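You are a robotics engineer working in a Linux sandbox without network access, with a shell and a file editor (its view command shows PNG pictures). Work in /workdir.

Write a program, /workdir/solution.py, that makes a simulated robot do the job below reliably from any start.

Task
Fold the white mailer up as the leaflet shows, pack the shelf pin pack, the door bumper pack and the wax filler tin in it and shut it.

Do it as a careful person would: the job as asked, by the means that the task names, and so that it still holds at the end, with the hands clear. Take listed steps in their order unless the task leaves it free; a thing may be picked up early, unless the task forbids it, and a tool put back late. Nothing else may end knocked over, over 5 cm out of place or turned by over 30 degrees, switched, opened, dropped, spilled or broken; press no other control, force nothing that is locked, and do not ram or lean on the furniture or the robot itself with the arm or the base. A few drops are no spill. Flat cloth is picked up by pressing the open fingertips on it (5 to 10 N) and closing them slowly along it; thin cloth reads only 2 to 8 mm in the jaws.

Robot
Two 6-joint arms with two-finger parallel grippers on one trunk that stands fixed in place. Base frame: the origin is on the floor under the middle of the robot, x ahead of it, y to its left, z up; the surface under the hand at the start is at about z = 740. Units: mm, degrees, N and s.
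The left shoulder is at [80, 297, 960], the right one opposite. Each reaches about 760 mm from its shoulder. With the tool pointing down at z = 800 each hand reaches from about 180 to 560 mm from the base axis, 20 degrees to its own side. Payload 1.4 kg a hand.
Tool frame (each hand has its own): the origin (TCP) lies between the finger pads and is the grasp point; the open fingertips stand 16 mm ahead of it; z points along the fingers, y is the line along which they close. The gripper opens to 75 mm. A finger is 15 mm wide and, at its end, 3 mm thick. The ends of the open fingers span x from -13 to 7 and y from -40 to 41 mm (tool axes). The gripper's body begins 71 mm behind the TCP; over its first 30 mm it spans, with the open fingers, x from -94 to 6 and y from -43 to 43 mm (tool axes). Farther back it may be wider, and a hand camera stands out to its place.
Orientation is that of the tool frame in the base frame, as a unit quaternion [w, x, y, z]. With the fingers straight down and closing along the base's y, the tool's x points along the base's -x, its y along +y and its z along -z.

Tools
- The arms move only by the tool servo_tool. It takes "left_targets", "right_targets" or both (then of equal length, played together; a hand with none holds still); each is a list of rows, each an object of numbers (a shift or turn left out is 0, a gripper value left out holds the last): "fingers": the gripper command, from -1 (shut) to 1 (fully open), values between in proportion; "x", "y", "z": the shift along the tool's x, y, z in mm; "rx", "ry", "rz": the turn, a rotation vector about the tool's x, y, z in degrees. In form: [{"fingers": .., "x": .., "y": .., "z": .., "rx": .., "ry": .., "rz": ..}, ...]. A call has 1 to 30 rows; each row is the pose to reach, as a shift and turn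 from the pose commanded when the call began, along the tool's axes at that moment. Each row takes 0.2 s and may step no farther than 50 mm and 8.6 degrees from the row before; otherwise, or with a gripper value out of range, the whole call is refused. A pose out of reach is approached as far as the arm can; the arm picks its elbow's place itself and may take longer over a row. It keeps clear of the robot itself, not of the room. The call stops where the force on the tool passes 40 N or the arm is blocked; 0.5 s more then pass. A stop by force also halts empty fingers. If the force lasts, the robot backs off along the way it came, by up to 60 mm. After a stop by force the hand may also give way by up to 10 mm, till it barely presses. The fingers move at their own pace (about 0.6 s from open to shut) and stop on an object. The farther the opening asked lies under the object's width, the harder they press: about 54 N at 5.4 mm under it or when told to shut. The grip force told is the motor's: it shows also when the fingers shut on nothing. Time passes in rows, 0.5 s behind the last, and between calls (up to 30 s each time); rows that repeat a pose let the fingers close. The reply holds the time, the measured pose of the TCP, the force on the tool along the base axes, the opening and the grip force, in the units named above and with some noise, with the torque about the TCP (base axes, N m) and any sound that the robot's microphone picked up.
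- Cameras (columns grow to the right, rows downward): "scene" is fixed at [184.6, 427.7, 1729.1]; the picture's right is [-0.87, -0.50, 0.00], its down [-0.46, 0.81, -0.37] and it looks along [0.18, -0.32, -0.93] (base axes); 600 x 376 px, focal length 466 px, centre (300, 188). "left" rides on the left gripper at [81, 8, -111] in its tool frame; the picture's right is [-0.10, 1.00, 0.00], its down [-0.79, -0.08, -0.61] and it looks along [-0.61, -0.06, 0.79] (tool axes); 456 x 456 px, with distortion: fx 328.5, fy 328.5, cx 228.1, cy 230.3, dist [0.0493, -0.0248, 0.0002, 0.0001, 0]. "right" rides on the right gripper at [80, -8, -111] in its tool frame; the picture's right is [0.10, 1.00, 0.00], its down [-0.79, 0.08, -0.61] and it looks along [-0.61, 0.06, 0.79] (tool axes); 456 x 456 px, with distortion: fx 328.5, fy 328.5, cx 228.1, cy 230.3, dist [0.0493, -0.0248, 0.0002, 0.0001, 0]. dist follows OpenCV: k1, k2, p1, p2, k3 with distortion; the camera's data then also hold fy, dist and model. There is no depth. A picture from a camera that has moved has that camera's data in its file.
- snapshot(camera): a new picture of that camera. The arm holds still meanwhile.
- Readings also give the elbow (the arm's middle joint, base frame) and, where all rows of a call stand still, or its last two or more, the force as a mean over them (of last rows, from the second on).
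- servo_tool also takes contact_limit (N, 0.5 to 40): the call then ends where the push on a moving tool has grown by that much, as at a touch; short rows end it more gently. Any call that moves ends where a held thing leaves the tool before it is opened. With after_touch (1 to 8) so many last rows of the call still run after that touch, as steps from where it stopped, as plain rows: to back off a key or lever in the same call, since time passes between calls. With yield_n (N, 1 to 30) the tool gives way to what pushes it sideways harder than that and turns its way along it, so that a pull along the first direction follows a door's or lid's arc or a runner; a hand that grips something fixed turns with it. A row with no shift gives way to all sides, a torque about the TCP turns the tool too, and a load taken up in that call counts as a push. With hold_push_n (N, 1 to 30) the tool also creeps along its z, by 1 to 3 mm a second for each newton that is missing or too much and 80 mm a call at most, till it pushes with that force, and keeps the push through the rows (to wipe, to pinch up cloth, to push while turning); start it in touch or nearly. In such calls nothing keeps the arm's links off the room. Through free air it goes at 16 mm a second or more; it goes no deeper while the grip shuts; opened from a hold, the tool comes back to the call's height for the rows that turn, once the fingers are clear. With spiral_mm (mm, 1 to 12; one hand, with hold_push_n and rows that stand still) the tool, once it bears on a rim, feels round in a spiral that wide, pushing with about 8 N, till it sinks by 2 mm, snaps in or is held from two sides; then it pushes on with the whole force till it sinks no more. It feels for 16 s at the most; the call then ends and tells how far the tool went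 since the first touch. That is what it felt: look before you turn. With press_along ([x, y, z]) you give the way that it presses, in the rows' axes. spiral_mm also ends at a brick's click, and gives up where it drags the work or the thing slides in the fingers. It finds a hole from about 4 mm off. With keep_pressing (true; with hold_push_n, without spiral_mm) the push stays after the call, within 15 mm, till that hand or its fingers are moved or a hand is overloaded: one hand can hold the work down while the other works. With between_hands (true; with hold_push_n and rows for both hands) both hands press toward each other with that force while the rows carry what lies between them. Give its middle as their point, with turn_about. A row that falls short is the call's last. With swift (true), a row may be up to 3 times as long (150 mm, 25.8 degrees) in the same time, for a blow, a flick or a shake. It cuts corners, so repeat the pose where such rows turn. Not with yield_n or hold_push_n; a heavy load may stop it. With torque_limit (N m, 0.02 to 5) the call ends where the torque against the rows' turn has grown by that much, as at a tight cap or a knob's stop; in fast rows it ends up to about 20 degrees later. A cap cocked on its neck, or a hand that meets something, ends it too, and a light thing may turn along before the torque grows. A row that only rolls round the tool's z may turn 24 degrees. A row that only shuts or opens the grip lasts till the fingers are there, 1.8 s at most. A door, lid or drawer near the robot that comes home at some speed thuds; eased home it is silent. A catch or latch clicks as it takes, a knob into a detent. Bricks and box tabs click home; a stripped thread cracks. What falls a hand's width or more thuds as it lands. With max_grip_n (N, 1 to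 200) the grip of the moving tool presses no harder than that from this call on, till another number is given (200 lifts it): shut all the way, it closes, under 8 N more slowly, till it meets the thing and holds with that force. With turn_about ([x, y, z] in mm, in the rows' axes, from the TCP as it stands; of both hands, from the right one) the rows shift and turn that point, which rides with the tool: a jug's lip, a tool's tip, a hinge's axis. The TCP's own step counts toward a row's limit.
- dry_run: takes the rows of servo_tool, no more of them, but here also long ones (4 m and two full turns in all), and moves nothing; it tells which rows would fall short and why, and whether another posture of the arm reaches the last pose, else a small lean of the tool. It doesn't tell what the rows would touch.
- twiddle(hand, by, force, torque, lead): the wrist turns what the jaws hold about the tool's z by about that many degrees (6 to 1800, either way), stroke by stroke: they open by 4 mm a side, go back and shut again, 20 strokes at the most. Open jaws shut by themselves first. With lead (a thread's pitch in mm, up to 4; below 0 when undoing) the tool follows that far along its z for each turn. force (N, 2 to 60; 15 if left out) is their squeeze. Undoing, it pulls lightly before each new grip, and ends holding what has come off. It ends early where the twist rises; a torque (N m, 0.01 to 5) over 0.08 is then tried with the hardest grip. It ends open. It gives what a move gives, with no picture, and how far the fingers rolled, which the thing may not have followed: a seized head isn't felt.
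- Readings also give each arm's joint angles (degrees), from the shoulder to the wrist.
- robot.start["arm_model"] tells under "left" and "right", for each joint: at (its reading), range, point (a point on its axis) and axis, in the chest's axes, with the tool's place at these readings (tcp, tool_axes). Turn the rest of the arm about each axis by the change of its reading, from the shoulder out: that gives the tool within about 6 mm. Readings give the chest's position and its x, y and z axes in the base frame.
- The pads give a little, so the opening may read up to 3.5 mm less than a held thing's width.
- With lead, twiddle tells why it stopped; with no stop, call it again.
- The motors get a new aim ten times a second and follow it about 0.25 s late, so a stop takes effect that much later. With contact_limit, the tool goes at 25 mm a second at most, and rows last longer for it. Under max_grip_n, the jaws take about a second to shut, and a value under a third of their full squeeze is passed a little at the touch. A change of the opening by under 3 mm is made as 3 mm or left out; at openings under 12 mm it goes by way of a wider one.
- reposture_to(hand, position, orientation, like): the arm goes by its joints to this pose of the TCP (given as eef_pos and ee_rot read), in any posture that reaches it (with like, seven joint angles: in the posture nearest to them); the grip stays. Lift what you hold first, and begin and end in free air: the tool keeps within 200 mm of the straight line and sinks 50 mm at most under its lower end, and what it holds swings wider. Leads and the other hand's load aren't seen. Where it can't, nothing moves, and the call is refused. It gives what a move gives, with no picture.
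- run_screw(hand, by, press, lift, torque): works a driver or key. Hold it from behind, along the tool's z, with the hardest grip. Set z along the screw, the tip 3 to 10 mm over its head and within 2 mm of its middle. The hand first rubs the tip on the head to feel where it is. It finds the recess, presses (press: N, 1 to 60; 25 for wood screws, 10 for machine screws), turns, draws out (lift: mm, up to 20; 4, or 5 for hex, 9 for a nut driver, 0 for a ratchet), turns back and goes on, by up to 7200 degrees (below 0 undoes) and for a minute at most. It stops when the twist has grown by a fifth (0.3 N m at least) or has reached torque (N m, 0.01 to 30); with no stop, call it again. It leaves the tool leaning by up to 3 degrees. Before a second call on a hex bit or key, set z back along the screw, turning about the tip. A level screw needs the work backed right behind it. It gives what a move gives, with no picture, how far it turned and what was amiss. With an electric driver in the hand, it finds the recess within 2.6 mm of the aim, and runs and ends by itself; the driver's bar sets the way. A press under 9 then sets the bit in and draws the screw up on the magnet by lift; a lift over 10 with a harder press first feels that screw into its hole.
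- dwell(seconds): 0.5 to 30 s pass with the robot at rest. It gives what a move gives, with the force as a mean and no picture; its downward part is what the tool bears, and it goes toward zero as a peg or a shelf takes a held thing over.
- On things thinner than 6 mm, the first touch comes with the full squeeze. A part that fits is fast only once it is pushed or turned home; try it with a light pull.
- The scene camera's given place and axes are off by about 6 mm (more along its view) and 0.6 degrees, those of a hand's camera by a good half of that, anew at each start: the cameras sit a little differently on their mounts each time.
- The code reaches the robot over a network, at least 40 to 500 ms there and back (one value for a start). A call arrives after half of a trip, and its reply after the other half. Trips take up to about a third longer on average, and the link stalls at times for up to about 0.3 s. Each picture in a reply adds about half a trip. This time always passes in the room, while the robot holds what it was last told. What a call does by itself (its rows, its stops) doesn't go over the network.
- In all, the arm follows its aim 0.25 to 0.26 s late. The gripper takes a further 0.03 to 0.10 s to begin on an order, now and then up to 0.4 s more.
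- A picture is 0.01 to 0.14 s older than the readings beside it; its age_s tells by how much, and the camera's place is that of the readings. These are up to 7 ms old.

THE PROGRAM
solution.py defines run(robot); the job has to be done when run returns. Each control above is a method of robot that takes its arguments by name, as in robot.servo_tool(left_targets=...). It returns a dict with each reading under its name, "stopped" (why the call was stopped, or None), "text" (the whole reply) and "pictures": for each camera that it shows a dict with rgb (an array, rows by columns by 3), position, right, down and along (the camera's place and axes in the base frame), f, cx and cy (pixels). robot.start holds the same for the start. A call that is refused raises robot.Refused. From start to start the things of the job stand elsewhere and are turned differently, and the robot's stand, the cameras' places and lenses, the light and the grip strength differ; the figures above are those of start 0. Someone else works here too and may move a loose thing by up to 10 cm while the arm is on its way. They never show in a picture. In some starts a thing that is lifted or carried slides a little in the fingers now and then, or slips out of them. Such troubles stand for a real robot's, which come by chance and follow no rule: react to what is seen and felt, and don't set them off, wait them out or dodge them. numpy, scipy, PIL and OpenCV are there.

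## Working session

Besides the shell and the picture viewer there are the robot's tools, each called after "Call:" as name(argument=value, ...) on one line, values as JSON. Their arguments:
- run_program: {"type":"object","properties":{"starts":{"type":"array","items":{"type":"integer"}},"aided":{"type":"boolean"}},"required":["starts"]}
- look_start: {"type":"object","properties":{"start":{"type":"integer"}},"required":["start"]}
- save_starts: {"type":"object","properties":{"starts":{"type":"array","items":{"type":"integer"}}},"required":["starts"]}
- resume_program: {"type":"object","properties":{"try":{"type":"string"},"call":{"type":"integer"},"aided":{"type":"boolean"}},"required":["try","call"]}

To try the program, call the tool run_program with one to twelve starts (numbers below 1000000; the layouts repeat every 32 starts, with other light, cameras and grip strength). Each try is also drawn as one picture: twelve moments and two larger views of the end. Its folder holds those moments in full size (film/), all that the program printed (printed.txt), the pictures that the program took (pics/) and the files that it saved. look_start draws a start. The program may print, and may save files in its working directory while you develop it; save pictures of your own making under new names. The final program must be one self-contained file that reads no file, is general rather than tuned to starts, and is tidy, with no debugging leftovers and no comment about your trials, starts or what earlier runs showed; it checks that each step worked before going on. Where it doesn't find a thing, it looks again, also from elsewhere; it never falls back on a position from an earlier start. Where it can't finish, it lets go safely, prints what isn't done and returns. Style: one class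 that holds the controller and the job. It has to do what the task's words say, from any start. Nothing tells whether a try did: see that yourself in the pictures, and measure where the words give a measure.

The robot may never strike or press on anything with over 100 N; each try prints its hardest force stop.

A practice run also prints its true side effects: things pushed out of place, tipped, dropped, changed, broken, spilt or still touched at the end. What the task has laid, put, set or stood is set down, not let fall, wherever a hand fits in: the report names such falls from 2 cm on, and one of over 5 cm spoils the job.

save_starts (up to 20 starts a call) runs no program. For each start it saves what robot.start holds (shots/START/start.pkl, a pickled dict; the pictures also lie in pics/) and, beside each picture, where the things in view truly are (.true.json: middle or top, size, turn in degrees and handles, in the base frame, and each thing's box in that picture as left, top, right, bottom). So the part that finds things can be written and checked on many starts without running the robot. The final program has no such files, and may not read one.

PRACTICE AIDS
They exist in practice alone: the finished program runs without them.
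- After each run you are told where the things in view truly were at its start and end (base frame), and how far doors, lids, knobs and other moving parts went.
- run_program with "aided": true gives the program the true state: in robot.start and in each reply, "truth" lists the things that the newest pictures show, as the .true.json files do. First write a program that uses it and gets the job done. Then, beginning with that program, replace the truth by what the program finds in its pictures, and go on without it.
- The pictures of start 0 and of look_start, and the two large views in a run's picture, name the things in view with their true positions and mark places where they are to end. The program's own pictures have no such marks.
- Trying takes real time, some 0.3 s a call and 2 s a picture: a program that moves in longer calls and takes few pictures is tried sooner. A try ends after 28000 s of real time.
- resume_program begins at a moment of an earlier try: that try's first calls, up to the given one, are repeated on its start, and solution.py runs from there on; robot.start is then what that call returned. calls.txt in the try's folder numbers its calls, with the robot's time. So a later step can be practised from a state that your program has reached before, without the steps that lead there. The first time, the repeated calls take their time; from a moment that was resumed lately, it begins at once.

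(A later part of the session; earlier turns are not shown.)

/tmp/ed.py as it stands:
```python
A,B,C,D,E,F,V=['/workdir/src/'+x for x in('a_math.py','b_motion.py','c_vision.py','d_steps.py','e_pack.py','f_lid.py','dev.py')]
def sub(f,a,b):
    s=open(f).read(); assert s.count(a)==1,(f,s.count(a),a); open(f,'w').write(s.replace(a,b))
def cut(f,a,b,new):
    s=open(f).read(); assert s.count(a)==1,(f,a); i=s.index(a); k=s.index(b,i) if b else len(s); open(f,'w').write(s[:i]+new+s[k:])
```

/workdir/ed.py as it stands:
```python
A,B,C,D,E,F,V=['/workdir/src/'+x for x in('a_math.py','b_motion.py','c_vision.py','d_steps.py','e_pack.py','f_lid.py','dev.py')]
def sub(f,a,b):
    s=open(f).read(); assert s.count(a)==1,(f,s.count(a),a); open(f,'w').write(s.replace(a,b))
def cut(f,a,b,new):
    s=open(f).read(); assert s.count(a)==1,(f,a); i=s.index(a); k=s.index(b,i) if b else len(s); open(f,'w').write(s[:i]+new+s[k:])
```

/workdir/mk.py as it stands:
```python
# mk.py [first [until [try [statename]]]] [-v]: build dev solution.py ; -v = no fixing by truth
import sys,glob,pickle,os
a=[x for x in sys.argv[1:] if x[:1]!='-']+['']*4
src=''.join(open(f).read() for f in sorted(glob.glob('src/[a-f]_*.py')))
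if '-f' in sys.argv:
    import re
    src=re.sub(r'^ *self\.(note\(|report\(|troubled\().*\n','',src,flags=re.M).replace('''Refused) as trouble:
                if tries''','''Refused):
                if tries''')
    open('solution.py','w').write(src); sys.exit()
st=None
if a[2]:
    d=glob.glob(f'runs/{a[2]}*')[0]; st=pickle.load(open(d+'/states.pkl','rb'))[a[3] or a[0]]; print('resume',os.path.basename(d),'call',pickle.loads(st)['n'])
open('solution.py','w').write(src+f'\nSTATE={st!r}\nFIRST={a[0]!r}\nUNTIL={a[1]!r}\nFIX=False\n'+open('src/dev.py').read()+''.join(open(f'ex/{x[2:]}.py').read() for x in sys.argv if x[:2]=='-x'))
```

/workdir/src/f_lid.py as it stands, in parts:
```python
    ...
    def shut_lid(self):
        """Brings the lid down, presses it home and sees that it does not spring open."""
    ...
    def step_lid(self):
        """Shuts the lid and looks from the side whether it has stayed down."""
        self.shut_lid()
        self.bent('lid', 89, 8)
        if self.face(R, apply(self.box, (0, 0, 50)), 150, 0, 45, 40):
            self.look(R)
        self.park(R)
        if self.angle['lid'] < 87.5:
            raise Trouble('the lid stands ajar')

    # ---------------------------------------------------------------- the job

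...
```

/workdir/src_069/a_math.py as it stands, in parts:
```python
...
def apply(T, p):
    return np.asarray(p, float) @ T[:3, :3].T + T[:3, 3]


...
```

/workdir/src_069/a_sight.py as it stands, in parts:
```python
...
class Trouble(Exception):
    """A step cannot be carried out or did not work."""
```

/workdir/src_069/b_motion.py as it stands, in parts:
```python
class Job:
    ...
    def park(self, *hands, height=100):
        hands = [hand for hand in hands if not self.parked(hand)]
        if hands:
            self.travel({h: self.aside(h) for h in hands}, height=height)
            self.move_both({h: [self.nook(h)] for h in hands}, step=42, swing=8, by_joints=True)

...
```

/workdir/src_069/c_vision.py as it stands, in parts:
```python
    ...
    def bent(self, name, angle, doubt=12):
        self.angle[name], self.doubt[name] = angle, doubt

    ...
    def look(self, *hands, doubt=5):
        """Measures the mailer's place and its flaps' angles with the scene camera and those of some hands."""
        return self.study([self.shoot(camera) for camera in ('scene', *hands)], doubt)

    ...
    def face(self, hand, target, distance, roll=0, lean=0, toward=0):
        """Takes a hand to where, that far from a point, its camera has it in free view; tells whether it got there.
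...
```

```bash
cd /workdir && python3 - <<'E'
from ed import *
cut(F,'''        """Shuts the lid and looks from the side''',"    # ---------------------------------------------------------------- the job",'''        """Shuts the lid and looks from the side whether it has stayed all the way down."""
        for _ in range(3):
            self.shut_lid()
            self.bent('lid', 89, 8)
            if self.face(R, apply(self.box, (0, 0, 50)), 150, 0, 45, 40):
                self.look(R)
            self.park(R)
            if self.angle['lid'] > 87.5:
                return
        raise Trouble('the lid stands ajar')

''')
E
python3 mk.py && cat simall.sh && timeout 570 ./simall.sh 32 2>&1 | tail -40 | cut -c1-150
```

```text
#!/bin/bash
cd /workdir; a=${1:-32}; python3 sim.py $(seq $a $((a+15))) > /tmp/s1 & python3 sim.py $(seq $((a+16)) $((a+31))) > /tmp/s2; wait; cat /tmp/s1 /tmp/s2 | cut -c1-${2:-200} | tr -d "'"
   lid          panel -1 (lower_lid:1852 l tuck body);
#45 ok 1002 y 170 draws 4 fetch [(door, 515, -185), (door, 515, -185), (wax, 515, -185), (wax, 515, -185)]
   lid          panel -1 (lower_lid:1852 l tuck body);
#46 ok 1010 y 205 draws 2 fetch [(door, 505, -124), (door, 505, -124), (wax, 295, -54)]
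   lid          panel -1 (lower_lid:1852 l tuck body);
#47 ok 1009 y 205 draws 2 fetch [(door, 495, -124), (door, 495, -124)]
   lid          panel -1 (lower_lid:1852 l tuck body);
#48 ok 947 y 203 draws 0 fetch []
   lid          panel -1 (lower_lid:1852 l tuck body);
#49 ok 1000 y 171 draws 2 fetch [(door, 345, -95), (door, 345, -95)]
   lid          panel -1 (lower_lid:1852 l tuck body);
#50 ok 962 y 170 draws 0 fetch []
   lid          panel -1 (lower_lid:1852 l tuck body);
#51 ok 987 y 170 draws 2 fetch [(shel, 535, -55), (shel, 535, -55)]
   lid          panel -1 (lower_lid:1852 l tuck body);
#52 ok 949 y 170 draws 0 fetch []
   lid          panel -1 (lower_lid:1852 l tuck body);
#53 ok 1025 y 205 draws 4 fetch [(shel, 375, -80), (door, 475, -60), (door, 475, -60), (door, 385, -80), (door, 385, -80)]
   lid          panel -1 (lower_lid:1852 l tuck body);
#54 ok 1020 y 205 draws 2 fetch [(wax, 505, -154), (wax, 505, -154), (shel, 435, -104)]
   lid          panel -1 (lower_lid:1852 l tuck body);
#55 ok 950 y 170 draws 0 fetch []
   lid          panel -1 (lower_lid:1852 l tuck body);
#56 ok 960 y 170 draws 0 fetch []
   lid          panel -1 (lower_lid:1852 l tuck body);
#57 ok 980 y 170 draws 2 fetch [(door, 495, -175), (door, 495, -175)]
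   lid          panel -1 (lower_lid:1852 l tuck body);
#58 ok 1031 y 205 draws 2 fetch [(shel, 505, -54), (shel, 505, -54), (shel, 495, -84)]
   lid          panel -1 (lower_lid:1852 l tuck body);
#59 ok 990 y 205 draws 2 fetch [(door, 505, -154), (door, 505, -154), (shel, 415, -144)]
   lid          panel -1 (lower_lid:1852 l tuck body);
#60 ok 971 y 170 draws 2 fetch [(door, 515, -185), (door, 515, -185)]
   lid          panel -1 (lower_lid:1852 l tuck body);
#61 ok 1027 y 205 draws 2 fetch [(shel, 475, -80), (shel, 475, -80), (door, 565, -80), (wax, 355, -80)]
   front_ears   clear -0 (twist:1229 );
   lid          panel -1 (lower_lid:1852 l tuck body);
#62 ok 950 y 170 draws 0 fetch []
   lid          panel -1 (lower_lid:1852 l tuck body);
#63 ok 979 y 205 draws 0 fetch [(door, 525, -124)]
   lid          panel -1 (lower_lid:1852 l tuck body);
```

```bash
cd /workdir; cat /tmp/s1 /tmp/s2 | grep -c ' ok '; cat /tmp/s1 /tmp/s2 | grep -v -E '^#.* ok |lower_lid:1852' | cut -c1-150; sed -n 1852p solution.py; sed -n '/def lower_lid/,/def shut_lid/p' src/f_lid.py; grep -n "body" sim.py | head
```

```text
32
   pack         panel 4 (put:1598 r tuck body);
   front_ears   clear -0 (twist:1229 );
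        self.move(L, [lead @ self.thumb(82), lead @ self.thumb(90)], step=4, swing=3, wait=1)
    def lower_lid(self):
        """Clamps the tuck under the lid between the fingers and leads it down behind the front wall."""
        def follow(down, *stages):
            poses, gaps = zip(*(self.jaws(max(angle, min(angle + lid - 3, 38)), *rest) for angle, *rest in stages))
            self.bent('lid', max(lid, 0.6 * stages[-1][0] - 8))       # where they spring to if let go
            self.bent('tuck', max(bend, 0.6 * stages[-1][1] - 16))
            self.move(L, list(poses), gap=list(gaps), force=(0, 0, -down), step=5, swing=3, wait=1)
            self.note(f'{stages[-1]}', L)
            if norm((self.actual(L) - self.aim(L))[:3, 3]) > 28:
                raise Trouble('the lid does not follow the hand')

        self.pin(R)
        lid, bend = self.angle['lid'], self.angle['tuck']
        first = (bend, -41 * cos(bend), 14)
        T, gap = self.jaws(lid, *first)
        self.travel({L: shift(-50, 0, 48) @ T}, {L: gap}, 215, max_grip_n=40)
        self.settle(L)
        self.move(L, [shift(-16, 0, 43) @ T, shift(z=14) @ T], step=14)
        self.settle(L)
        closing = [(12, 72, -12, 15), (12, 90, 0, 15), (13, 105, 11, 12), (15, 120, 23, 6), (18, 135, 35), (18, 140, 36)]
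        follow(0, (2, *first), (10, bend + 8, -41 * cos(bend + 8), 14))
        for stage in closing:
            if stage[1] > min(bend + 8, 130):
                follow(2, stage)
        follow(2, (26, 136, 36), (36, 132, 36))
        self.travel({R: shift(0, -60, 30) @ self.aim(R)}, height=85)
        follow(3, (50, 130, 36), (62, 128, 36))
        follow(3, (68, 124, 36), (74, 112, 36))
        T = self.aim(L)
        self.close_in({L: T}, (6, 6, 12))
        self.note('closed in', L)
        lead = self.aim(L) @ inv(T)
        self.bent('lid', 50)
        self.bent('tuck', 76)
        self.move(L, [lead @ self.thumb(75, 25, 48), lead @ self.thumb(76, 10)], gap=[48, 58], step=4, swing=3, wait=1)
        self.note('released', L)
        self.move(L, [lead @ self.thumb(82), lead @ self.thumb(90)], step=4, swing=3, wait=1)

    def shut_lid(self):
1:# kinematic dry run of solution.py: reach, arm/bench clearance, hand body vs table and panels.  sim.py [layouts...]
49:                    if abs(F[2,2])<.99 and d[m]<12: s.worst('panel',np.hypot(min(0,cv2.pointPolygonTest(o,tuple(map(float,p[m,:2])),True)),p[m,2])-1.5,f'{h[0]} {k} '+('body' if m<len(BODY) else 'cam' if m<len(BODY)+len(CAMB) else 'finger'))
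```

```bash
cd /workdir && rm -rf src_093 && cp -r src src_093 && python3 mk.py && cat res.sh
```

```text
#!/bin/bash
for d in /workdir/runs/$1_start*; do f=$d/log.txt; echo "#${d##*start} end=$(grep -c '== end' $f) $(grep -E 'TROUBLE|!! stopped' $f | grep -v 'left the tool' | cut -c1-130 | tr '\n' '|')"; done
```

Call:
run_program(starts=[240,241,242,243,244,245,247,248,249,250,251,252], aided=true)

```text
start 240: the program ran to its end; ended at 1048 s after 584 calls; force stops 0; side effects: none; picture: runs/093_start240/film.png
truly, at the start (base frame, mm): white mailer middle [425.0, 143.0, 741.0], turned -45.0 degrees; shelf pin pack middle [467.0, -141.0, 749.0], turned -37.0 degrees; white mailer inside top [428.0, 145.0, 743.0], turned -45.0 degrees; door bumper pack middle [654.0, -86.0, 748.0], turned 124.0 degrees; wax filler tin middle [633.0, -196.0, 749.0], turned -106.0 degrees; spin cap middle [320.0, -511.0, 755.0], turned 0.0 degrees; spin cap middle [320.0, -445.0, 755.0], turned 0.0 degrees; white mailer left front ear middle [277.0, 160.0, 741.0], turned to 0.0 degrees (shut 90.0, open 0.0); white mailer left outer wall middle [337.0, 232.0, 741.0], turned to 0.0 degrees (shut 90.0, open 0.0); white mailer left wall top middle [311.0, 257.0, 741.0], turned to 0.0 degrees (shut 90.0, open 0.0); setting board middle [505.0, -545.0, 766.0], turned -90.0 degrees; blue square tile middle [335.0, -350.0, 745.0], turned -90.0 degrees; white mailer front wall middle [359.0, 77.0, 741.0], turned to 0.0 degrees (shut 90.0, open 0.0); white mailer left inner wall middle [286.0, 282.0, 741.0], turned to -0.0 degrees (shut 90.0, open 0.0); yellow square tile middle [413.0, -350.0, 745.0], turned -90.0 degrees; teal oblong tile middle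 [345.0, -735.0, 745.0], turned 0.0 degrees
truly, at the end (base frame, mm): spin cap middle [320.0, -511.0, 755.0], turned 0.0 degrees; spin cap middle [320.0, -445.0, 755.0], turned 0.0 degrees; blue square tile middle [335.0, -350.0, 745.0], turned -90.0 degrees; yellow square tile middle [413.0, -350.0, 745.0], turned -90.0 degrees; teal oblong tile middle [345.0, -735.0, 745.0], turned 0.0 degrees; setting board middle [505.0, -545.0, 766.0], turned -90.0 degrees; yellow square tile middle [491.0, -350.0, 745.0], turned -90.0 degrees; black liner middle [450.0, -280.0, 747.0], turned 0.0 degrees; white oblong tile middle [345.0, -813.0, 745.0], turned 0.0 degrees; black liner middle [450.0, -235.0, 747.0], turned 0.0 degrees; white oblong tile middle [473.0, -735.0, 745.0], turned 0.0 degrees
truly, parts that move: white mailer left front ear turns from 90 (shut) to 0 (open) degrees: 0 at the start, -38 to 153.9 on the way, 89.6 at the end; white mailer left outer wall turns from 90 (shut) to 0 (open) degrees: 0 at the start, -0.2 to 90.5 on the way, 89.7 at the end; white mailer left wall top turns from 90 (shut) to 0 (open) degrees: 0 at the start, -0.3 to 81.5 on the way, 78 at the end; white mailer front wall turns from 90 (shut) to 0 (open) degrees: 0 at the start, 0 to 150.9 on the way, 89.2 at the end; white mailer left inner wall turns from 90 (shut) to 0 (open) degrees: -0 at the start, -0 to 138.9 on the way, 101.2 at the end; white mailer left back ear turns from 90 (shut) to 0 (open) degrees: 0 at the start, 0 to 153.6 on the way, 89.6 at the end; white mailer left lid wing turns from 90 (shut) to 0 (open) degrees: 0 at the start, 0 to 150.6 on the way, 89.4 at the end; white mailer back wall turns from 90 (shut) to 0 (open) degrees: -0 at the start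, -0.4 to 91.7 on the way, 91.1 at the end

start 241: the program ran to its end; ended at 1214 s after 618 calls; force stops 0; side effects: none; picture: runs/093_start241/film.png
truly, at the start (base frame, mm): white mailer middle [451.0, 139.0, 741.0], turned -70.0 degrees; shelf pin pack middle [515.0, -158.0, 749.0], turned 72.0 degrees; white mailer inside top [454.0, 140.0, 743.0], turned -70.0 degrees; door bumper pack middle [647.0, -22.0, 748.0], turned 115.0 degrees; wax filler tin middle [412.0, -134.0, 749.0], turned 14.0 degrees; white mailer front wall middle [362.0, 107.0, 741.0], turned to 0.0 degrees (shut 90.0, open 0.0); white mailer left front ear middle [324.0, 218.0, 741.0], turned to -0.0 degrees (shut 90.0, open 0.0); white mailer left outer wall middle [408.0, 258.0, 741.0], turned to 0.0 degrees (shut 90.0, open 0.0); white mailer left wall top middle [396.0, 291.0, 741.0], turned to 0.0 degrees (shut 90.0, open 0.0); white mailer left inner wall middle [385.0, 325.0, 741.0], turned to 0.0 degrees (shut 90.0, open 0.0); white mailer right front ear middle [403.0, -3.0, 741.0], turned to -0.0 degrees (shut 90.0, open 0.0); spin cap middle [370.0, -495.0, 755.0], turned 0.0 degrees; white mailer left back ear middle [499.0, 281.0, 741.0], turned to 0.0 degrees (shut 90.0, open 0.0); white mailer back wall middle [539.0, 170.0, 741.0], turned to -0.0 degrees (shut 90.0, open 0.0); white mailer right outer wall middle [493.0, 20.0, 741.0], turned to 0.0 degrees (shut 90.0, open 0.0); spin cap middle [370.0, -561.0, 755.0], turned 0.0 degrees
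truly, at the end (base frame, mm): spin cap middle [370.0, -495.0, 755.0], turned 0.0 degrees; spin cap middle [370.0, -561.0, 755.0], turned 0.0 degrees; blue square tile middle [385.0, -400.0, 745.0], turned -90.0 degrees; yellow square tile middle [463.0, -400.0, 745.0], turned -90.0 degrees; black liner middle [500.0, -330.0, 747.0], turned 0.0 degrees; teal oblong tile middle [395.0, -785.0, 745.0], turned 0.0 degrees; yellow square tile middle [541.0, -400.0, 745.0], turned -90.0 degrees; black liner middle [500.0, -285.0, 747.0], turned 0.0 degrees; setting board middle [555.0, -595.0, 766.0], turned -90.0 degrees
truly, parts that move: white mailer front wall turns from 90 (shut) to 0 (open) degrees: 0 at the start, 0 to 152.4 on the way, 89.4 at the end; white mailer left front ear turns from 90 (shut) to 0 (open) degrees: -0 at the start, -44.2 to 153.7 on the way, 89.6 at the end; white mailer left outer wall turns from 90 (shut) to 0 (open) degrees: 0 at the start, -0.1 to 90.4 on the way, 89.7 at the end; white mailer left wall top turns from 90 (shut) to 0 (open) degrees: 0 at the start, -0.5 to 81.4 on the way, 78.5 at the end; white mailer left inner wall turns from 90 (shut) to 0 (open) degrees: 0 at the start, 0 to 137.8 on the way, 100.8 at the end; white mailer right front ear turns from 90 (shut) to 0 (open) degrees: -0 at the start, -44.2 to 153 on the way, 89.6 at the end; white mailer left back ear turns from 90 (shut) to 0 (open) degrees: 0 at the start, 0 to 153.6 on the way, 89.6 at the end; white mailer back wall turns from 90 (shut) to 0 (open) degrees: -0 at the start, -0.4 to 91.8 on the way, 90.7 at the end

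start 242: the program ran to its end; ended at 1326 s after 625 calls; force stops 0; side effects: none; picture: runs/093_start242/film.png
truly, at the start (base frame, mm): white mailer middle [444.0, 116.0, 741.0], turned -90.0 degrees; shelf pin pack middle [561.0, -162.0, 749.0], turned 156.0 degrees; white mailer inside top [448.0, 116.0, 743.0], turned -90.0 degrees; door bumper pack middle [611.0, -77.0, 748.0], turned -87.0 degrees; wax filler tin middle [370.0, -177.0, 749.0], turned -148.0 degrees; white mailer front wall middle [351.0, 116.0, 741.0], turned to 0.0 degrees (shut 90.0, open 0.0); white mailer right inner wall middle [443.0, -81.0, 741.0], turned to 0.0 degrees (shut 90.0, open 0.0); white mailer left front ear middle [352.0, 234.0, 741.0], turned to -0.0 degrees (shut 90.0, open 0.0); black liner middle [500.0, -235.0, 747.0], turned 0.0 degrees; blue square tile middle [385.0, -350.0, 745.0], turned -90.0 degrees; black liner middle [500.0, -280.0, 747.0], turned 0.0 degrees; white mailer right wall top middle [443.0, -46.0, 741.0], turned to 0.0 degrees (shut 90.0, open 0.0); white mailer right front ear middle [351.0, -1.0, 741.0], turned to -0.0 degrees (shut 90.0, open 0.0); yellow square tile middle [463.0, -350.0, 745.0], turned -90.0 degrees; white mailer left outer wall middle [445.0, 242.0, 741.0], turned to 0.0 degrees (shut 90.0, open 0.0); white mailer right outer wall middle [444.0, -10.0, 741.0], turned to 0.0 degrees (shut 90.0, open 0.0)
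truly, at the end (base frame, mm): spin cap middle [370.0, -511.0, 755.0], turned 0.0 degrees; spin cap middle [370.0, -445.0, 755.0], turned 0.0 degrees; blue square tile middle [385.0, -350.0, 745.0], turned -90.0 degrees; yellow square tile middle [463.0, -350.0, 745.0], turned -90.0 degrees; teal oblong tile middle [395.0, -735.0, 745.0], turned 0.0 degrees; setting board middle [555.0, -545.0, 766.0], turned -90.0 degrees; black liner middle [500.0, -280.0, 747.0], turned 0.0 degrees; white oblong tile middle [395.0, -813.0, 745.0], turned 0.0 degrees; yellow square tile middle [541.0, -350.0, 745.0], turned -90.0 degrees
truly, parts that move: white mailer front wall turns from 90 (shut) to 0 (open) degrees: 0 at the start, 0 to 149.3 on the way, 89.4 at the end; white mailer right inner wall turns from 90 (shut) to 0 (open) degrees: 0 at the start, 0 to 138.7 on the way, 101.3 at the end; white mailer left front ear turns from 90 (shut) to 0 (open) degrees: -0 at the start, -31.8 to 153.3 on the way, 89.6 at the end; white mailer right wall top turns from 90 (shut) to 0 (open) degrees: 0 at the start, -0.2 to 81.3 on the way, 77.9 at the end; white mailer right front ear turns from 90 (shut) to 0 (open) degrees: -0 at the start, -31.8 to 153.4 on the way, 89.6 at the end; white mailer left outer wall turns from 90 (shut) to 0 (open) degrees: 0 at the start, -0.1 to 90.5 on the way, 89.7 at the end; white mailer right outer wall turns from 90 (shut) to 0 (open) degrees: 0 at the start, -3.2 to 90.5 on the way, 89.7 at the end; white mailer left inner wall turns from 90 (shut) to 0 (open) degrees: 0 at the start, 0 to 134.7 on the way, 99.6 at the end

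start 243: the program ran to its end; ended at 1148 s after 649 calls; force stops 0; side effects: none; picture: runs/093_start243/film.png
truly, at the start (base frame, mm): white mailer middle [418.0, 91.0, 741.0], turned -116.0 degrees; shelf pin pack middle [673.0, -225.0, 749.0], turned -7.0 degrees; white mailer inside top [422.0, 90.0, 743.0], turned -116.0 degrees; door bumper pack middle [581.0, -214.0, 748.0], turned -43.0 degrees; wax filler tin middle [438.0, -181.0, 749.0], turned -116.0 degrees; spin cap middle [370.0, -561.0, 755.0], turned 0.0 degrees; spin cap middle [370.0, -495.0, 755.0], turned 0.0 degrees; white mailer right front ear middle [283.0, 27.0, 741.0], turned to -0.0 degrees (shut 90.0, open 0.0); white mailer front wall middle [334.0, 133.0, 741.0], turned to 0.0 degrees (shut 90.0, open 0.0); white mailer right outer wall middle [363.0, -22.0, 741.0], turned to 0.0 degrees (shut 90.0, open 0.0); white mailer right wall top middle [347.0, -54.0, 741.0], turned to 0.0 degrees (shut 90.0, open 0.0); blue square tile middle [385.0, -400.0, 745.0], turned -90.0 degrees; white mailer right inner wall middle [332.0, -86.0, 741.0], turned to 0.0 degrees (shut 90.0, open 0.0); yellow square tile middle [463.0, -400.0, 745.0], turned -90.0 degrees; white mailer right back ear middle [450.0, -55.0, 741.0], turned to 0.0 degrees (shut 90.0, open 0.0); teal oblong tile middle [395.0, -785.0, 745.0], turned 0.0 degrees
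truly, at the end (base frame, mm): spin cap middle [370.0, -495.0, 755.0], turned 0.0 degrees; spin cap middle [370.0, -561.0, 755.0], turned 0.0 degrees; blue square tile middle [385.0, -400.0, 745.0], turned -90.0 degrees; yellow square tile middle [463.0, -400.0, 745.0], turned -90.0 degrees; black liner middle [500.0, -330.0, 747.0], turned 0.0 degrees; teal oblong tile middle [395.0, -785.0, 745.0], turned 0.0 degrees; yellow square tile middle [541.0, -400.0, 745.0], turned -90.0 degrees; black liner middle [500.0, -285.0, 747.0], turned 0.0 degrees; setting board middle [555.0, -595.0, 766.0], turned -90.0 degrees
truly, parts that move: white mailer right front ear turns from 90 (shut) to 0 (open) degrees: -0 at the start, -35.2 to 153.2 on the way, 89.6 at the end; white mailer front wall turns from 90 (shut) to 0 (open) degrees: 0 at the start, 0 to 150.2 on the way, 89.2 at the end; white mailer right outer wall turns from 90 (shut) to 0 (open) degrees: 0 at the start, -3.3 to 90.4 on the way, 89.7 at the end; white mailer right wall top turns from 90 (shut) to 0 (open) degrees: 0 at the start, -0.3 to 80.5 on the way, 78.1 at the end; white mailer right inner wall turns from 90 (shut) to 0 (open) degrees: 0 at the start, 0 to 139 on the way, 101.1 at the end; white mailer right back ear turns from 90 (shut) to 0 (open) degrees: 0 at the start, 0 to 154.2 on the way, 89.6 at the end; white mailer left front ear turns from 90 (shut) to 0 (open) degrees: -0 at the start, -35.2 to 153 on the way, 89.6 at the end; white mailer left inner wall turns from 90 (shut) to 0 (open) degrees: 0 at the start, 0 to 137.3 on the way, 99.1 at the end

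start 244: the program ran to its end; ended at 1086 s after 597 calls; force stops 0; side effects: none; picture: runs/093_start244/film.png
truly, at the start (base frame, mm): white mailer middle [349.0, 124.0, 741.0], turned -113.0 degrees; shelf pin pack middle [578.0, -256.0, 749.0], turned -59.0 degrees; white mailer inside top [353.0, 123.0, 743.0], turned -113.0 degrees; door bumper pack middle [556.0, -160.0, 748.0], turned -69.0 degrees; wax filler tin middle [365.0, -166.0, 749.0], turned 169.0 degrees; white mailer front wall middle [263.0, 161.0, 741.0], turned to 0.0 degrees (shut 90.0, open 0.0); white mailer right outer wall middle [300.0, 9.0, 741.0], turned to 0.0 degrees (shut 90.0, open 0.0); white mailer right front ear middle [218.0, 53.0, 741.0], turned to -0.0 degrees (shut 90.0, open 0.0); white mailer back wall middle [436.0, 87.0, 741.0], turned to -0.0 degrees (shut 90.0, open 0.0); white mailer right wall top middle [285.0, -24.0, 741.0], turned to 0.0 degrees (shut 90.0, open 0.0); white mailer left front ear middle [311.0, 269.0, 741.0], turned to -0.0 degrees (shut 90.0, open 0.0); white mailer left outer wall middle [399.0, 240.0, 741.0], turned to 0.0 degrees (shut 90.0, open 0.0); white mailer right back ear middle [388.0, -20.0, 741.0], turned to 0.0 degrees (shut 90.0, open 0.0); white mailer right inner wall middle [272.0, -57.0, 741.0], turned to 0.0 degrees (shut 90.0, open 0.0); white mailer left wall top middle [413.0, 273.0, 741.0], turned to 0.0 degrees (shut 90.0, open 0.0); white mailer left back ear middle [481.0, 196.0, 741.0], turned to 0.0 degrees (shut 90.0, open 0.0)
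truly, at the end (base frame, mm): spin cap middle [270.0, -495.0, 755.0], turned 0.0 degrees; spin cap middle [270.0, -561.0, 755.0], turned 0.0 degrees; blue square tile middle [285.0, -400.0, 745.0], turned -90.0 degrees; yellow square tile middle [363.0, -400.0, 745.0], turned -90.0 degrees; black liner middle [400.0, -330.0, 747.0], turned 0.0 degrees; yellow square tile middle [441.0, -400.0, 745.0], turned -90.0 degrees; setting board middle [455.0, -595.0, 766.0], turned -90.0 degrees; black liner middle [400.0, -285.0, 747.0], turned 0.0 degrees; teal oblong tile middle [295.0, -785.0, 745.0], turned 0.0 degrees; blue square tile middle [519.0, -400.0, 745.0], turned -90.0 degrees; white oblong tile middle [423.0, -785.0, 745.0], turned 0.0 degrees; white oblong tile middle [295.0, -863.0, 745.0], turned 0.0 degrees
truly, parts that move: white mailer front wall turns from 90 (shut) to 0 (open) degrees: 0 at the start, 0 to 149.9 on the way, 89.2 at the end; white mailer right outer wall turns from 90 (shut) to 0 (open) degrees: 0 at the start, -3.4 to 90.4 on the way, 89.7 at the end; white mailer right front ear turns from 90 (shut) to 0 (open) degrees: -0 at the start, -34.2 to 153.2 on the way, 89.6 at the end; white mailer back wall turns from 90 (shut) to 0 (open) degrees: -0 at the start, -0.4 to 91.2 on the way, 91.2 at the end; white mailer right wall top turns from 90 (shut) to 0 (open) degrees: 0 at the start, -0.1 to 81.2 on the way, 78.4 at the end; white mailer left front ear turns from 90 (shut) to 0 (open) degrees: -0 at the start, -34.2 to 153.1 on the way, 89.5 at the end; white mailer left outer wall turns from 90 (shut) to 0 (open) degrees: 0 at the start, -0.1 to 90.4 on the way, 89.6 at the end; white mailer right back ear turns from 90 (shut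) to 0 (open) degrees: 0 at the start, 0 to 154.6 on the way, 89.6 at the end

start 245: the program ran to its end; ended at 1368 s after 724 calls; force stops 0; side effects: none; picture: runs/093_start245/film.png
truly, at the start (base frame, mm): white mailer middle [446.0, 241.0, 741.0], turned -79.0 degrees; shelf pin pack middle [372.0, -35.0, 749.0], turned -64.0 degrees; white mailer inside top [450.0, 241.0, 743.0], turned -79.0 degrees; door bumper pack middle [633.0, 1.0, 748.0], turned 4.0 degrees; wax filler tin middle [584.0, -85.0, 749.0], turned -7.0 degrees; white mailer front wall middle [354.0, 222.0, 741.0], turned to 0.0 degrees (shut 90.0, open 0.0); blue square tile middle [385.0, -250.0, 745.0], turned -90.0 degrees; white mailer right front ear middle [378.0, 107.0, 741.0], turned to -0.0 degrees (shut 90.0, open 0.0); black liner middle [500.0, -135.0, 747.0], turned 0.0 degrees; black liner middle [500.0, -180.0, 747.0], turned 0.0 degrees; white mailer left front ear middle [331.0, 337.0, 741.0], turned to -0.0 degrees (shut 90.0, open 0.0); yellow square tile middle [463.0, -250.0, 745.0], turned -90.0 degrees; white mailer right inner wall middle [485.0, 47.0, 741.0], turned to 0.0 degrees (shut 90.0, open 0.0); white mailer right outer wall middle [471.0, 117.0, 741.0], turned to 0.0 degrees (shut 90.0, open 0.0); white mailer right wall top middle [478.0, 82.0, 741.0], turned to 0.0 degrees (shut 90.0, open 0.0); spin cap middle [370.0, -345.0, 755.0], turned 0.0 degrees
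truly, at the end (base frame, mm): spin cap middle [370.0, -411.0, 755.0], turned 0.0 degrees; spin cap middle [370.0, -345.0, 755.0], turned 0.0 degrees; teal oblong tile middle [395.0, -635.0, 745.0], turned 0.0 degrees; blue square tile middle [385.0, -250.0, 745.0], turned -90.0 degrees; white oblong tile middle [395.0, -713.0, 745.0], turned 0.0 degrees; yellow square tile middle [463.0, -250.0, 745.0], turned -90.0 degrees; setting board middle [555.0, -445.0, 766.0], turned -90.0 degrees; white oblong tile middle [523.0, -635.0, 745.0], turned 0.0 degrees
truly, parts that move: white mailer front wall turns from 90 (shut) to 0 (open) degrees: 0 at the start, 0 to 149.9 on the way, 89.4 at the end; white mailer right front ear turns from 90 (shut) to 0 (open) degrees: -0 at the start, -34 to 153.1 on the way, 89.5 at the end; white mailer left front ear turns from 90 (shut) to 0 (open) degrees: -0 at the start, -34 to 153.5 on the way, 89.6 at the end; white mailer right inner wall turns from 90 (shut) to 0 (open) degrees: 0 at the start, 0 to 136.3 on the way, 94.5 at the end; white mailer right outer wall turns from 90 (shut) to 0 (open) degrees: 0 at the start, -3.7 to 90.4 on the way, 89.6 at the end; white mailer right wall top turns from 90 (shut) to 0 (open) degrees: 0 at the start, -0.3 to 87.6 on the way, 84.8 at the end; white mailer left inner wall turns from 90 (shut) to 0 (open) degrees: 0 at the start, 0 to 135.7 on the way, 100.2 at the end; white mailer left wall top turns from 90 (shut) to 0 (open) degrees: 0 at the start, -0.4 to 82.2 on the way, 79.1 at the end

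start 247: the program ran to its end; ended at 1195 s after 579 calls; force stops 0; side effects: none; picture: runs/093_start247/film.png
truly, at the start (base frame, mm): white mailer middle [324.0, 100.0, 741.0], turned -94.0 degrees; shelf pin pack middle [340.0, -174.0, 749.0], turned -87.0 degrees; white mailer inside top [328.0, 100.0, 743.0], turned -94.0 degrees; door bumper pack middle [541.0, -128.0, 748.0], turned 0.0 degrees; wax filler tin middle [458.0, -142.0, 749.0], turned -10.0 degrees; white mailer front wall middle [231.0, 106.0, 741.0], turned to 0.0 degrees (shut 90.0, open 0.0); white mailer right inner wall middle [312.0, -97.0, 741.0], turned to 0.0 degrees (shut 90.0, open 0.0); white mailer right wall top middle [314.0, -61.0, 741.0], turned to 0.0 degrees (shut 90.0, open 0.0); black liner middle [400.0, -235.0, 747.0], turned 0.0 degrees; white mailer right front ear middle [224.0, -11.0, 741.0], turned to -0.0 degrees (shut 90.0, open 0.0); white mailer left front ear middle [239.0, 223.0, 741.0], turned to -0.0 degrees (shut 90.0, open 0.0); white mailer right outer wall middle [316.0, -26.0, 741.0], turned to 0.0 degrees (shut 90.0, open 0.0); black liner middle [400.0, -280.0, 747.0], turned 0.0 degrees; white mailer left outer wall middle [332.0, 226.0, 741.0], turned to 0.0 degrees (shut 90.0, open 0.0); blue square tile middle [285.0, -350.0, 745.0], turned -90.0 degrees; white mailer back wall middle [418.0, 94.0, 741.0], turned to -0.0 degrees (shut 90.0, open 0.0)
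truly, at the end (base frame, mm): spin cap middle [270.0, -511.0, 755.0], turned 0.0 degrees; spin cap middle [270.0, -445.0, 755.0], turned 0.0 degrees; blue square tile middle [285.0, -350.0, 745.0], turned -90.0 degrees; yellow square tile middle [363.0, -350.0, 745.0], turned -90.0 degrees; teal oblong tile middle [295.0, -735.0, 745.0], turned 0.0 degrees; setting board middle [455.0, -545.0, 766.0], turned -90.0 degrees; yellow square tile middle [441.0, -350.0, 745.0], turned -90.0 degrees; black liner middle [400.0, -280.0, 747.0], turned 0.0 degrees; white oblong tile middle [423.0, -735.0, 745.0], turned 0.0 degrees; white oblong tile middle [295.0, -813.0, 745.0], turned 0.0 degrees; black liner middle [400.0, -235.0, 747.0], turned 0.0 degrees; blue square tile middle [519.0, -350.0, 745.0], turned -90.0 degrees
truly, parts that move: white mailer front wall turns from 90 (shut) to 0 (open) degrees: 0 at the start, 0 to 151.3 on the way, 89.4 at the end; white mailer right inner wall turns from 90 (shut) to 0 (open) degrees: 0 at the start, 0 to 138.3 on the way, 98.6 at the end; white mailer right wall top turns from 90 (shut) to 0 (open) degrees: 0 at the start, -0.2 to 83.8 on the way, 80.7 at the end; white mailer right front ear turns from 90 (shut) to 0 (open) degrees: -0 at the start, -39.9 to 153.2 on the way, 89.6 at the end; white mailer left front ear turns from 90 (shut) to 0 (open) degrees: -0 at the start, -39.9 to 153.7 on the way, 89.6 at the end; white mailer right outer wall turns from 90 (shut) to 0 (open) degrees: 0 at the start, -3.5 to 90.5 on the way, 89.6 at the end; white mailer left outer wall turns from 90 (shut) to 0 (open) degrees: 0 at the start, -0.1 to 90.4 on the way, 89.7 at the end; white mailer back wall turns from 90 (shut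) to 0 (open) degrees: -0 at the start, -0.4 to 91.2 on the way, 90.8 at the end

start 248: the program ran to its end; ended at 1301 s after 608 calls; force stops 0; side effects: none; picture: runs/093_start248/film.png
truly, at the start (base frame, mm): white mailer middle [401.0, 188.0, 741.0], turned -149.0 degrees; shelf pin pack middle [498.0, -143.0, 749.0], turned -86.0 degrees; white mailer inside top [403.0, 185.0, 743.0], turned -149.0 degrees; door bumper pack middle [499.0, -223.0, 748.0], turned 107.0 degrees; wax filler tin middle [347.0, -154.0, 749.0], turned -146.0 degrees; white mailer right outer wall middle [293.0, 123.0, 741.0], turned to -0.0 degrees (shut 90.0, open 0.0); white mailer right front ear middle [253.0, 207.0, 741.0], turned to -0.0 degrees (shut 90.0, open 0.0); white mailer right wall top middle [262.0, 105.0, 741.0], turned to -0.0 degrees (shut 90.0, open 0.0); white mailer right inner wall middle [232.0, 87.0, 741.0], turned to -0.0 degrees (shut 90.0, open 0.0); black liner middle [450.0, -285.0, 747.0], turned 0.0 degrees; white mailer right lid wing middle [406.0, -27.0, 741.0], turned to 0.0 degrees (shut 90.0, open 0.0); white mailer front wall middle [353.0, 269.0, 741.0], turned to 0.0 degrees (shut 90.0, open 0.0); white mailer right back ear middle [348.0, 48.0, 741.0], turned to 0.0 degrees (shut 90.0, open 0.0); black liner middle [450.0, -330.0, 747.0], turned 0.0 degrees; white mailer back wall middle [450.0, 108.0, 741.0], turned to -0.0 degrees (shut 90.0, open 0.0); white mailer tuck flap middle [543.0, -47.0, 741.0], turned to -0.0 degrees (shut 90.0, open 0.0)
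truly, at the end (base frame, mm): spin cap middle [320.0, -495.0, 755.0], turned 0.0 degrees; spin cap middle [320.0, -561.0, 755.0], turned 0.0 degrees; blue square tile middle [335.0, -400.0, 745.0], turned -90.0 degrees; yellow square tile middle [413.0, -400.0, 745.0], turned -90.0 degrees; black liner middle [450.0, -330.0, 747.0], turned 0.0 degrees; yellow square tile middle [491.0, -400.0, 745.0], turned -90.0 degrees; teal oblong tile middle [345.0, -785.0, 745.0], turned 0.0 degrees; setting board middle [505.0, -595.0, 766.0], turned -90.0 degrees; black liner middle [450.0, -285.0, 747.0], turned 0.0 degrees
truly, parts that move: white mailer right outer wall turns from 90 (shut) to 0 (open) degrees: -0 at the start, -2.1 to 90.5 on the way, 89.7 at the end; white mailer right front ear turns from 90 (shut) to 0 (open) degrees: -0 at the start, -41.5 to 153.2 on the way, 89.6 at the end; white mailer right wall top turns from 90 (shut) to 0 (open) degrees: -0 at the start, -0.3 to 81.7 on the way, 79 at the end; white mailer right inner wall turns from 90 (shut) to 0 (open) degrees: -0 at the start, -0 to 140.8 on the way, 100.2 at the end; white mailer right lid wing turns from 90 (shut) to 0 (open) degrees: 0 at the start, -1.3 to 151.1 on the way, 89.7 at the end; white mailer front wall turns from 90 (shut) to 0 (open) degrees: 0 at the start, 0 to 151.7 on the way, 89.2 at the end; white mailer right back ear turns from 90 (shut) to 0 (open) degrees: 0 at the start, 0 to 154.5 on the way, 89.6 at the end; white mailer back wall turns from 90 (shut) to 0 (open) degrees: -0 at the start, -0.4 to 91.2 on the way, 91.2 at the end

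start 249: the program ran to its end; ended at 1561 s after 830 calls; force stops 1, the hardest at 40 N; side effects: wj mailer left inner is still touched; picture: runs/093_start249/film.png
truly, at the start (base frame, mm): white mailer middle [471.0, 123.0, 741.0], turned -71.0 degrees; shelf pin pack middle [579.0, -210.0, 749.0], turned -154.0 degrees; white mailer inside top [475.0, 125.0, 743.0], turned -71.0 degrees; door bumper pack middle [691.0, -38.0, 748.0], turned 128.0 degrees; wax filler tin middle [398.0, -149.0, 749.0], turned -76.0 degrees; white mailer left front ear middle [346.0, 205.0, 741.0], turned to -0.0 degrees (shut 90.0, open 0.0); white mailer front wall middle [383.0, 93.0, 741.0], turned to 0.0 degrees (shut 90.0, open 0.0); white mailer left outer wall middle [431.0, 243.0, 741.0], turned to 0.0 degrees (shut 90.0, open 0.0); white mailer left wall top middle [419.0, 277.0, 741.0], turned to 0.0 degrees (shut 90.0, open 0.0); white mailer left inner wall middle [408.0, 310.0, 741.0], turned to 0.0 degrees (shut 90.0, open 0.0); white mailer left back ear middle [521.0, 264.0, 741.0], turned to 0.0 degrees (shut 90.0, open 0.0); white mailer right front ear middle [421.0, -18.0, 741.0], turned to -0.0 degrees (shut 90.0, open 0.0); white mailer back wall middle [561.0, 154.0, 741.0], turned to -0.0 degrees (shut 90.0, open 0.0); white mailer right outer wall middle [512.0, 4.0, 741.0], turned to 0.0 degrees (shut 90.0, open 0.0); white mailer right wall top middle [523.0, -30.0, 741.0], turned to 0.0 degrees (shut 90.0, open 0.0); white mailer right back ear middle [597.0, 42.0, 741.0], turned to 0.0 degrees (shut 90.0, open 0.0)
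truly, at the end (base frame, mm): white mailer middle [402.0, 53.0, 742.0], turned -85.0 degrees; shelf pin pack middle [579.0, -210.0, 749.0], turned -154.0 degrees; white mailer inside top [406.0, 53.0, 743.0], turned -85.0 degrees; door bumper pack middle [493.0, -179.0, 748.0], turned 128.0 degrees; wax filler tin middle [398.0, -149.0, 749.0], turned -76.0 degrees; white mailer left inner wall middle [388.0, 214.0, 789.0], turned to 47.8 degrees (shut 90.0, open 0.0); white mailer left wall top middle [388.0, 212.0, 754.0], turned to 33.9 degrees (shut 90.0, open 0.0); white mailer left outer wall middle [391.0, 178.0, 747.0], turned to 9.2 degrees (shut 90.0, open 0.0); white mailer left front ear middle [360.0, 140.0, 773.0], turned to 89.3 degrees (shut 90.0, open 0.0); white mailer left back ear middle [458.0, 156.0, 782.0], turned to 74.0 degrees (shut 90.0, open 0.0); white mailer front wall middle [340.0, 48.0, 774.0], turned to 89.5 degrees (shut 90.0, open 0.0); white mailer left lid wing middle [544.0, 172.0, 828.0], turned to -1.4 degrees (shut 90.0, open 0.0); white mailer back wall middle [486.0, 60.0, 764.0], turned to 44.5 degrees (shut 90.0, open 0.0); white mailer lid middle [553.0, 66.0, 828.0], turned to -1.3 degrees (shut 90.0, open 0.0); white mailer right front ear middle [375.0, -39.0, 773.0], turned to 90.3 degrees (shut 90.0, open 0.0); white mailer right back ear middle [474.0, -30.0, 783.0], turned to 91.6 degrees (shut 90.0, open 0.0)
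truly, parts that move: white mailer left front ear turns from 90 (shut) to 0 (open) degrees: -0 at the start, -39.6 to 153.3 on the way, 89.3 at the end; white mailer front wall turns from 90 (shut) to 0 (open) degrees: 0 at the start, 0 to 151.2 on the way, 89.5 at the end; white mailer left outer wall turns from 90 (shut) to 0 (open) degrees: 0 at the start, -2.1 to 90.4 on the way, 9.2 at the end; white mailer left wall top turns from 90 (shut) to 0 (open) degrees: 0 at the start, -0.4 to 85.5 on the way, 33.9 at the end; white mailer left inner wall turns from 90 (shut) to 0 (open) degrees: 0 at the start, 0 to 138.3 on the way, 47.8 at the end; white mailer left back ear turns from 90 (shut) to 0 (open) degrees: 0 at the start, 0 to 153.5 on the way, 74 at the end; white mailer right front ear turns from 90 (shut) to 0 (open) degrees: -0 at the start, -39.6 to 153.2 on the way, 90.3 at the end; white mailer back wall turns from 90 (shut) to 0 (open) degrees: -0 at the start, -0.4 to 91.6 on the way, 44.5 at the end

start 250: the program ran to its end; ended at 1237 s after 647 calls; force stops 1, the hardest at 40 N; side effects: none; picture: runs/093_start250/film.png
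truly, at the start (base frame, mm): white mailer middle [433.0, 180.0, 741.0], turned -92.0 degrees; shelf pin pack middle [597.0, -18.0, 749.0], turned -126.0 degrees; white mailer inside top [437.0, 180.0, 743.0], turned -92.0 degrees; door bumper pack middle [563.0, -112.0, 748.0], turned 72.0 degrees; wax filler tin middle [439.0, -119.0, 749.0], turned -65.0 degrees; white mailer front wall middle [340.0, 183.0, 741.0], turned to 0.0 degrees (shut 90.0, open 0.0); white mailer right inner wall middle [427.0, -17.0, 741.0], turned to 0.0 degrees (shut 90.0, open 0.0); white mailer right front ear middle [337.0, 66.0, 741.0], turned to -0.0 degrees (shut 90.0, open 0.0); white mailer right wall top middle [428.0, 18.0, 741.0], turned to 0.0 degrees (shut 90.0, open 0.0); white mailer right outer wall middle [429.0, 54.0, 741.0], turned to 0.0 degrees (shut 90.0, open 0.0); white mailer left front ear middle [344.0, 300.0, 741.0], turned to -0.0 degrees (shut 90.0, open 0.0); blue square tile middle [435.0, -300.0, 745.0], turned -90.0 degrees; white mailer left outer wall middle [437.0, 306.0, 741.0], turned to 0.0 degrees (shut 90.0, open 0.0); black liner middle [550.0, -185.0, 747.0], turned 0.0 degrees; white mailer back wall middle [527.0, 177.0, 741.0], turned to -0.0 degrees (shut 90.0, open 0.0); white mailer right back ear middle [522.0, 60.0, 741.0], turned to 0.0 degrees (shut 90.0, open 0.0)
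truly, at the end (base frame, mm): spin cap middle [420.0, -461.0, 755.0], turned 0.0 degrees; spin cap middle [420.0, -395.0, 755.0], turned 0.0 degrees; blue square tile middle [435.0, -300.0, 745.0], turned -90.0 degrees; teal oblong tile middle [445.0, -685.0, 745.0], turned 0.0 degrees; white oblong tile middle [445.0, -763.0, 745.0], turned 0.0 degrees; yellow square tile middle [513.0, -300.0, 745.0], turned -90.0 degrees
truly, parts that move: white mailer front wall turns from 90 (shut) to 0 (open) degrees: 0 at the start, 0 to 149.6 on the way, 89.2 at the end; white mailer right inner wall turns from 90 (shut) to 0 (open) degrees: 0 at the start, 0 to 137.9 on the way, 100.9 at the end; white mailer right front ear turns from 90 (shut) to 0 (open) degrees: -0 at the start, -32.8 to 153.5 on the way, 89.6 at the end; white mailer right wall top turns from 90 (shut) to 0 (open) degrees: 0 at the start, -0.3 to 81.2 on the way, 78.4 at the end; white mailer right outer wall turns from 90 (shut) to 0 (open) degrees: 0 at the start, -6.6 to 90.4 on the way, 89.7 at the end; white mailer left front ear turns from 90 (shut) to 0 (open) degrees: -0 at the start, -32.8 to 153.7 on the way, 89.5 at the end; white mailer left outer wall turns from 90 (shut) to 0 (open) degrees: 0 at the start, -2.1 to 90.4 on the way, 89.6 at the end; white mailer back wall turns from 90 (shut) to 0 (open) degrees: -0 at the start, -0.4 to 91.2 on the way, 91.2 at the end

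start 251: the program ran to its end; ended at 1077 s after 613 calls; force stops 0; side effects: none; picture: runs/093_start251/film.png
truly, at the start (base frame, mm): white mailer middle [443.0, 181.0, 741.0], turned 18.0 degrees; shelf pin pack middle [458.0, -64.0, 749.0], turned 51.0 degrees; white mailer inside top [442.0, 184.0, 743.0], turned 18.0 degrees; door bumper pack middle [559.0, -52.0, 748.0], turned 41.0 degrees; wax filler tin middle [337.0, -95.0, 749.0], turned -14.0 degrees; white mailer left wall top middle [289.0, 129.0, 741.0], turned to 0.0 degrees (shut 90.0, open 0.0); white mailer left outer wall middle [323.0, 141.0, 741.0], turned to -0.0 degrees (shut 90.0, open 0.0); white mailer left back ear middle [302.0, 231.0, 741.0], turned to 0.0 degrees (shut 90.0, open 0.0); white mailer left inner wall middle [256.0, 118.0, 741.0], turned to -0.0 degrees (shut 90.0, open 0.0); white mailer left front ear middle [361.0, 56.0, 741.0], turned to -0.0 degrees (shut 90.0, open 0.0); white mailer left lid wing middle [283.0, 325.0, 741.0], turned to 0.0 degrees (shut 90.0, open 0.0); white mailer back wall middle [413.0, 270.0, 741.0], turned to -0.0 degrees (shut 90.0, open 0.0); black liner middle [450.0, -235.0, 747.0], turned 0.0 degrees; white mailer front wall middle [472.0, 92.0, 741.0], turned to 0.0 degrees (shut 90.0, open 0.0); white mailer lid middle [384.0, 358.0, 741.0], turned to -0.0 degrees (shut 90.0, open 0.0); black liner middle [450.0, -280.0, 747.0], turned 0.0 degrees
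truly, at the end (base frame, mm): spin cap middle [320.0, -511.0, 755.0], turned 0.0 degrees; spin cap middle [320.0, -445.0, 755.0], turned 0.0 degrees; blue square tile middle [335.0, -350.0, 745.0], turned -90.0 degrees; yellow square tile middle [413.0, -350.0, 745.0], turned -90.0 degrees; teal oblong tile middle [345.0, -735.0, 745.0], turned 0.0 degrees; setting board middle [505.0, -545.0, 766.0], turned -90.0 degrees; black liner middle [450.0, -280.0, 747.0], turned 0.0 degrees; yellow square tile middle [491.0, -350.0, 745.0], turned -90.0 degrees; black liner middle [450.0, -235.0, 747.0], turned 0.0 degrees; white oblong tile middle [345.0, -813.0, 745.0], turned 0.0 degrees
truly, parts that move: white mailer left wall top turns from 90 (shut) to 0 (open) degrees: 0 at the start, -0.4 to 81.9 on the way, 78.2 at the end; white mailer left outer wall turns from 90 (shut) to 0 (open) degrees: -0 at the start, -0.1 to 90.5 on the way, 89.7 at the end; white mailer left back ear turns from 90 (shut) to 0 (open) degrees: 0 at the start, 0 to 153.5 on the way, 89.6 at the end; white mailer left inner wall turns from 90 (shut) to 0 (open) degrees: -0 at the start, -0 to 138.5 on the way, 101 at the end; white mailer left front ear turns from 90 (shut) to 0 (open) degrees: -0 at the start, -39.4 to 153.3 on the way, 89.6 at the end; white mailer left lid wing turns from 90 (shut) to 0 (open) degrees: 0 at the start, -1.2 to 150.5 on the way, 89.3 at the end; white mailer back wall turns from 90 (shut) to 0 (open) degrees: -0 at the start, -0.4 to 91.6 on the way, 91.1 at the end; white mailer front wall turns from 90 (shut) to 0 (open) degrees: 0 at the start, 0 to 151.2 on the way, 89.3 at the end

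start 252: the program ran to its end; ended at 1152 s after 605 calls; force stops 0; side effects: none; picture: runs/093_start252/film.png
truly, at the start (base frame, mm): white mailer middle [383.0, 93.0, 741.0], turned -84.0 degrees; shelf pin pack middle [497.0, -212.0, 749.0], turned 143.0 degrees; white mailer inside top [387.0, 93.0, 743.0], turned -84.0 degrees; door bumper pack middle [647.0, -149.0, 748.0], turned -135.0 degrees; wax filler tin middle [355.0, -234.0, 749.0], turned -4.0 degrees; white mailer right inner wall middle [405.0, -103.0, 741.0], turned to 0.0 degrees (shut 90.0, open 0.0); white mailer right wall top middle [401.0, -68.0, 741.0], turned to 0.0 degrees (shut 90.0, open 0.0); white mailer front wall middle [290.0, 83.0, 741.0], turned to 0.0 degrees (shut 90.0, open 0.0); white mailer right outer wall middle [397.0, -32.0, 741.0], turned to 0.0 degrees (shut 90.0, open 0.0); white mailer right front ear middle [304.0, -34.0, 741.0], turned to -0.0 degrees (shut 90.0, open 0.0); white mailer left front ear middle [278.0, 200.0, 741.0], turned to -0.0 degrees (shut 90.0, open 0.0); white mailer left outer wall middle [369.0, 218.0, 741.0], turned to 0.0 degrees (shut 90.0, open 0.0); black liner middle [450.0, -335.0, 747.0], turned 0.0 degrees; white mailer left wall top middle [365.0, 254.0, 741.0], turned to 0.0 degrees (shut 90.0, open 0.0); white mailer right back ear middle [488.0, -14.0, 741.0], turned to 0.0 degrees (shut 90.0, open 0.0); white mailer back wall middle [477.0, 103.0, 741.0], turned to -0.0 degrees (shut 90.0, open 0.0)
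truly, at the end (base frame, mm): spin cap middle [320.0, -545.0, 755.0], turned 0.0 degrees; blue square tile middle [335.0, -450.0, 745.0], turned -90.0 degrees; spin cap middle [320.0, -611.0, 755.0], turned 0.0 degrees; yellow square tile middle [413.0, -450.0, 745.0], turned -90.0 degrees; black liner middle [450.0, -380.0, 747.0], turned 0.0 degrees; black liner middle [450.0, -335.0, 747.0], turned 0.0 degrees; yellow square tile middle [491.0, -450.0, 745.0], turned -90.0 degrees; setting board middle [505.0, -645.0, 766.0], turned -90.0 degrees; teal oblong tile middle [345.0, -835.0, 745.0], turned 0.0 degrees; blue square tile middle [569.0, -450.0, 745.0], turned -90.0 degrees
truly, parts that move: white mailer right inner wall turns from 90 (shut) to 0 (open) degrees: 0 at the start, 0 to 139 on the way, 97.1 at the end; white mailer right wall top turns from 90 (shut) to 0 (open) degrees: 0 at the start, -0.3 to 84.7 on the way, 82.2 at the end; white mailer front wall turns from 90 (shut) to 0 (open) degrees: 0 at the start, 0 to 152.3 on the way, 89.3 at the end; white mailer right outer wall turns from 90 (shut) to 0 (open) degrees: 0 at the start, -2.3 to 90.4 on the way, 89.6 at the end; white mailer right front ear turns from 90 (shut) to 0 (open) degrees: -0 at the start, -42.9 to 153.5 on the way, 89.5 at the end; white mailer left front ear turns from 90 (shut) to 0 (open) degrees: -0 at the start, -42.9 to 153.6 on the way, 89.6 at the end; white mailer left outer wall turns from 90 (shut) to 0 (open) degrees: 0 at the start, -0.1 to 90.4 on the way, 89.6 at the end; white mailer left wall top turns from 90 (shut) to 0 (open) degrees: 0 at the start, -0.2 to 84.9 on the way, 81.8 at the end
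```

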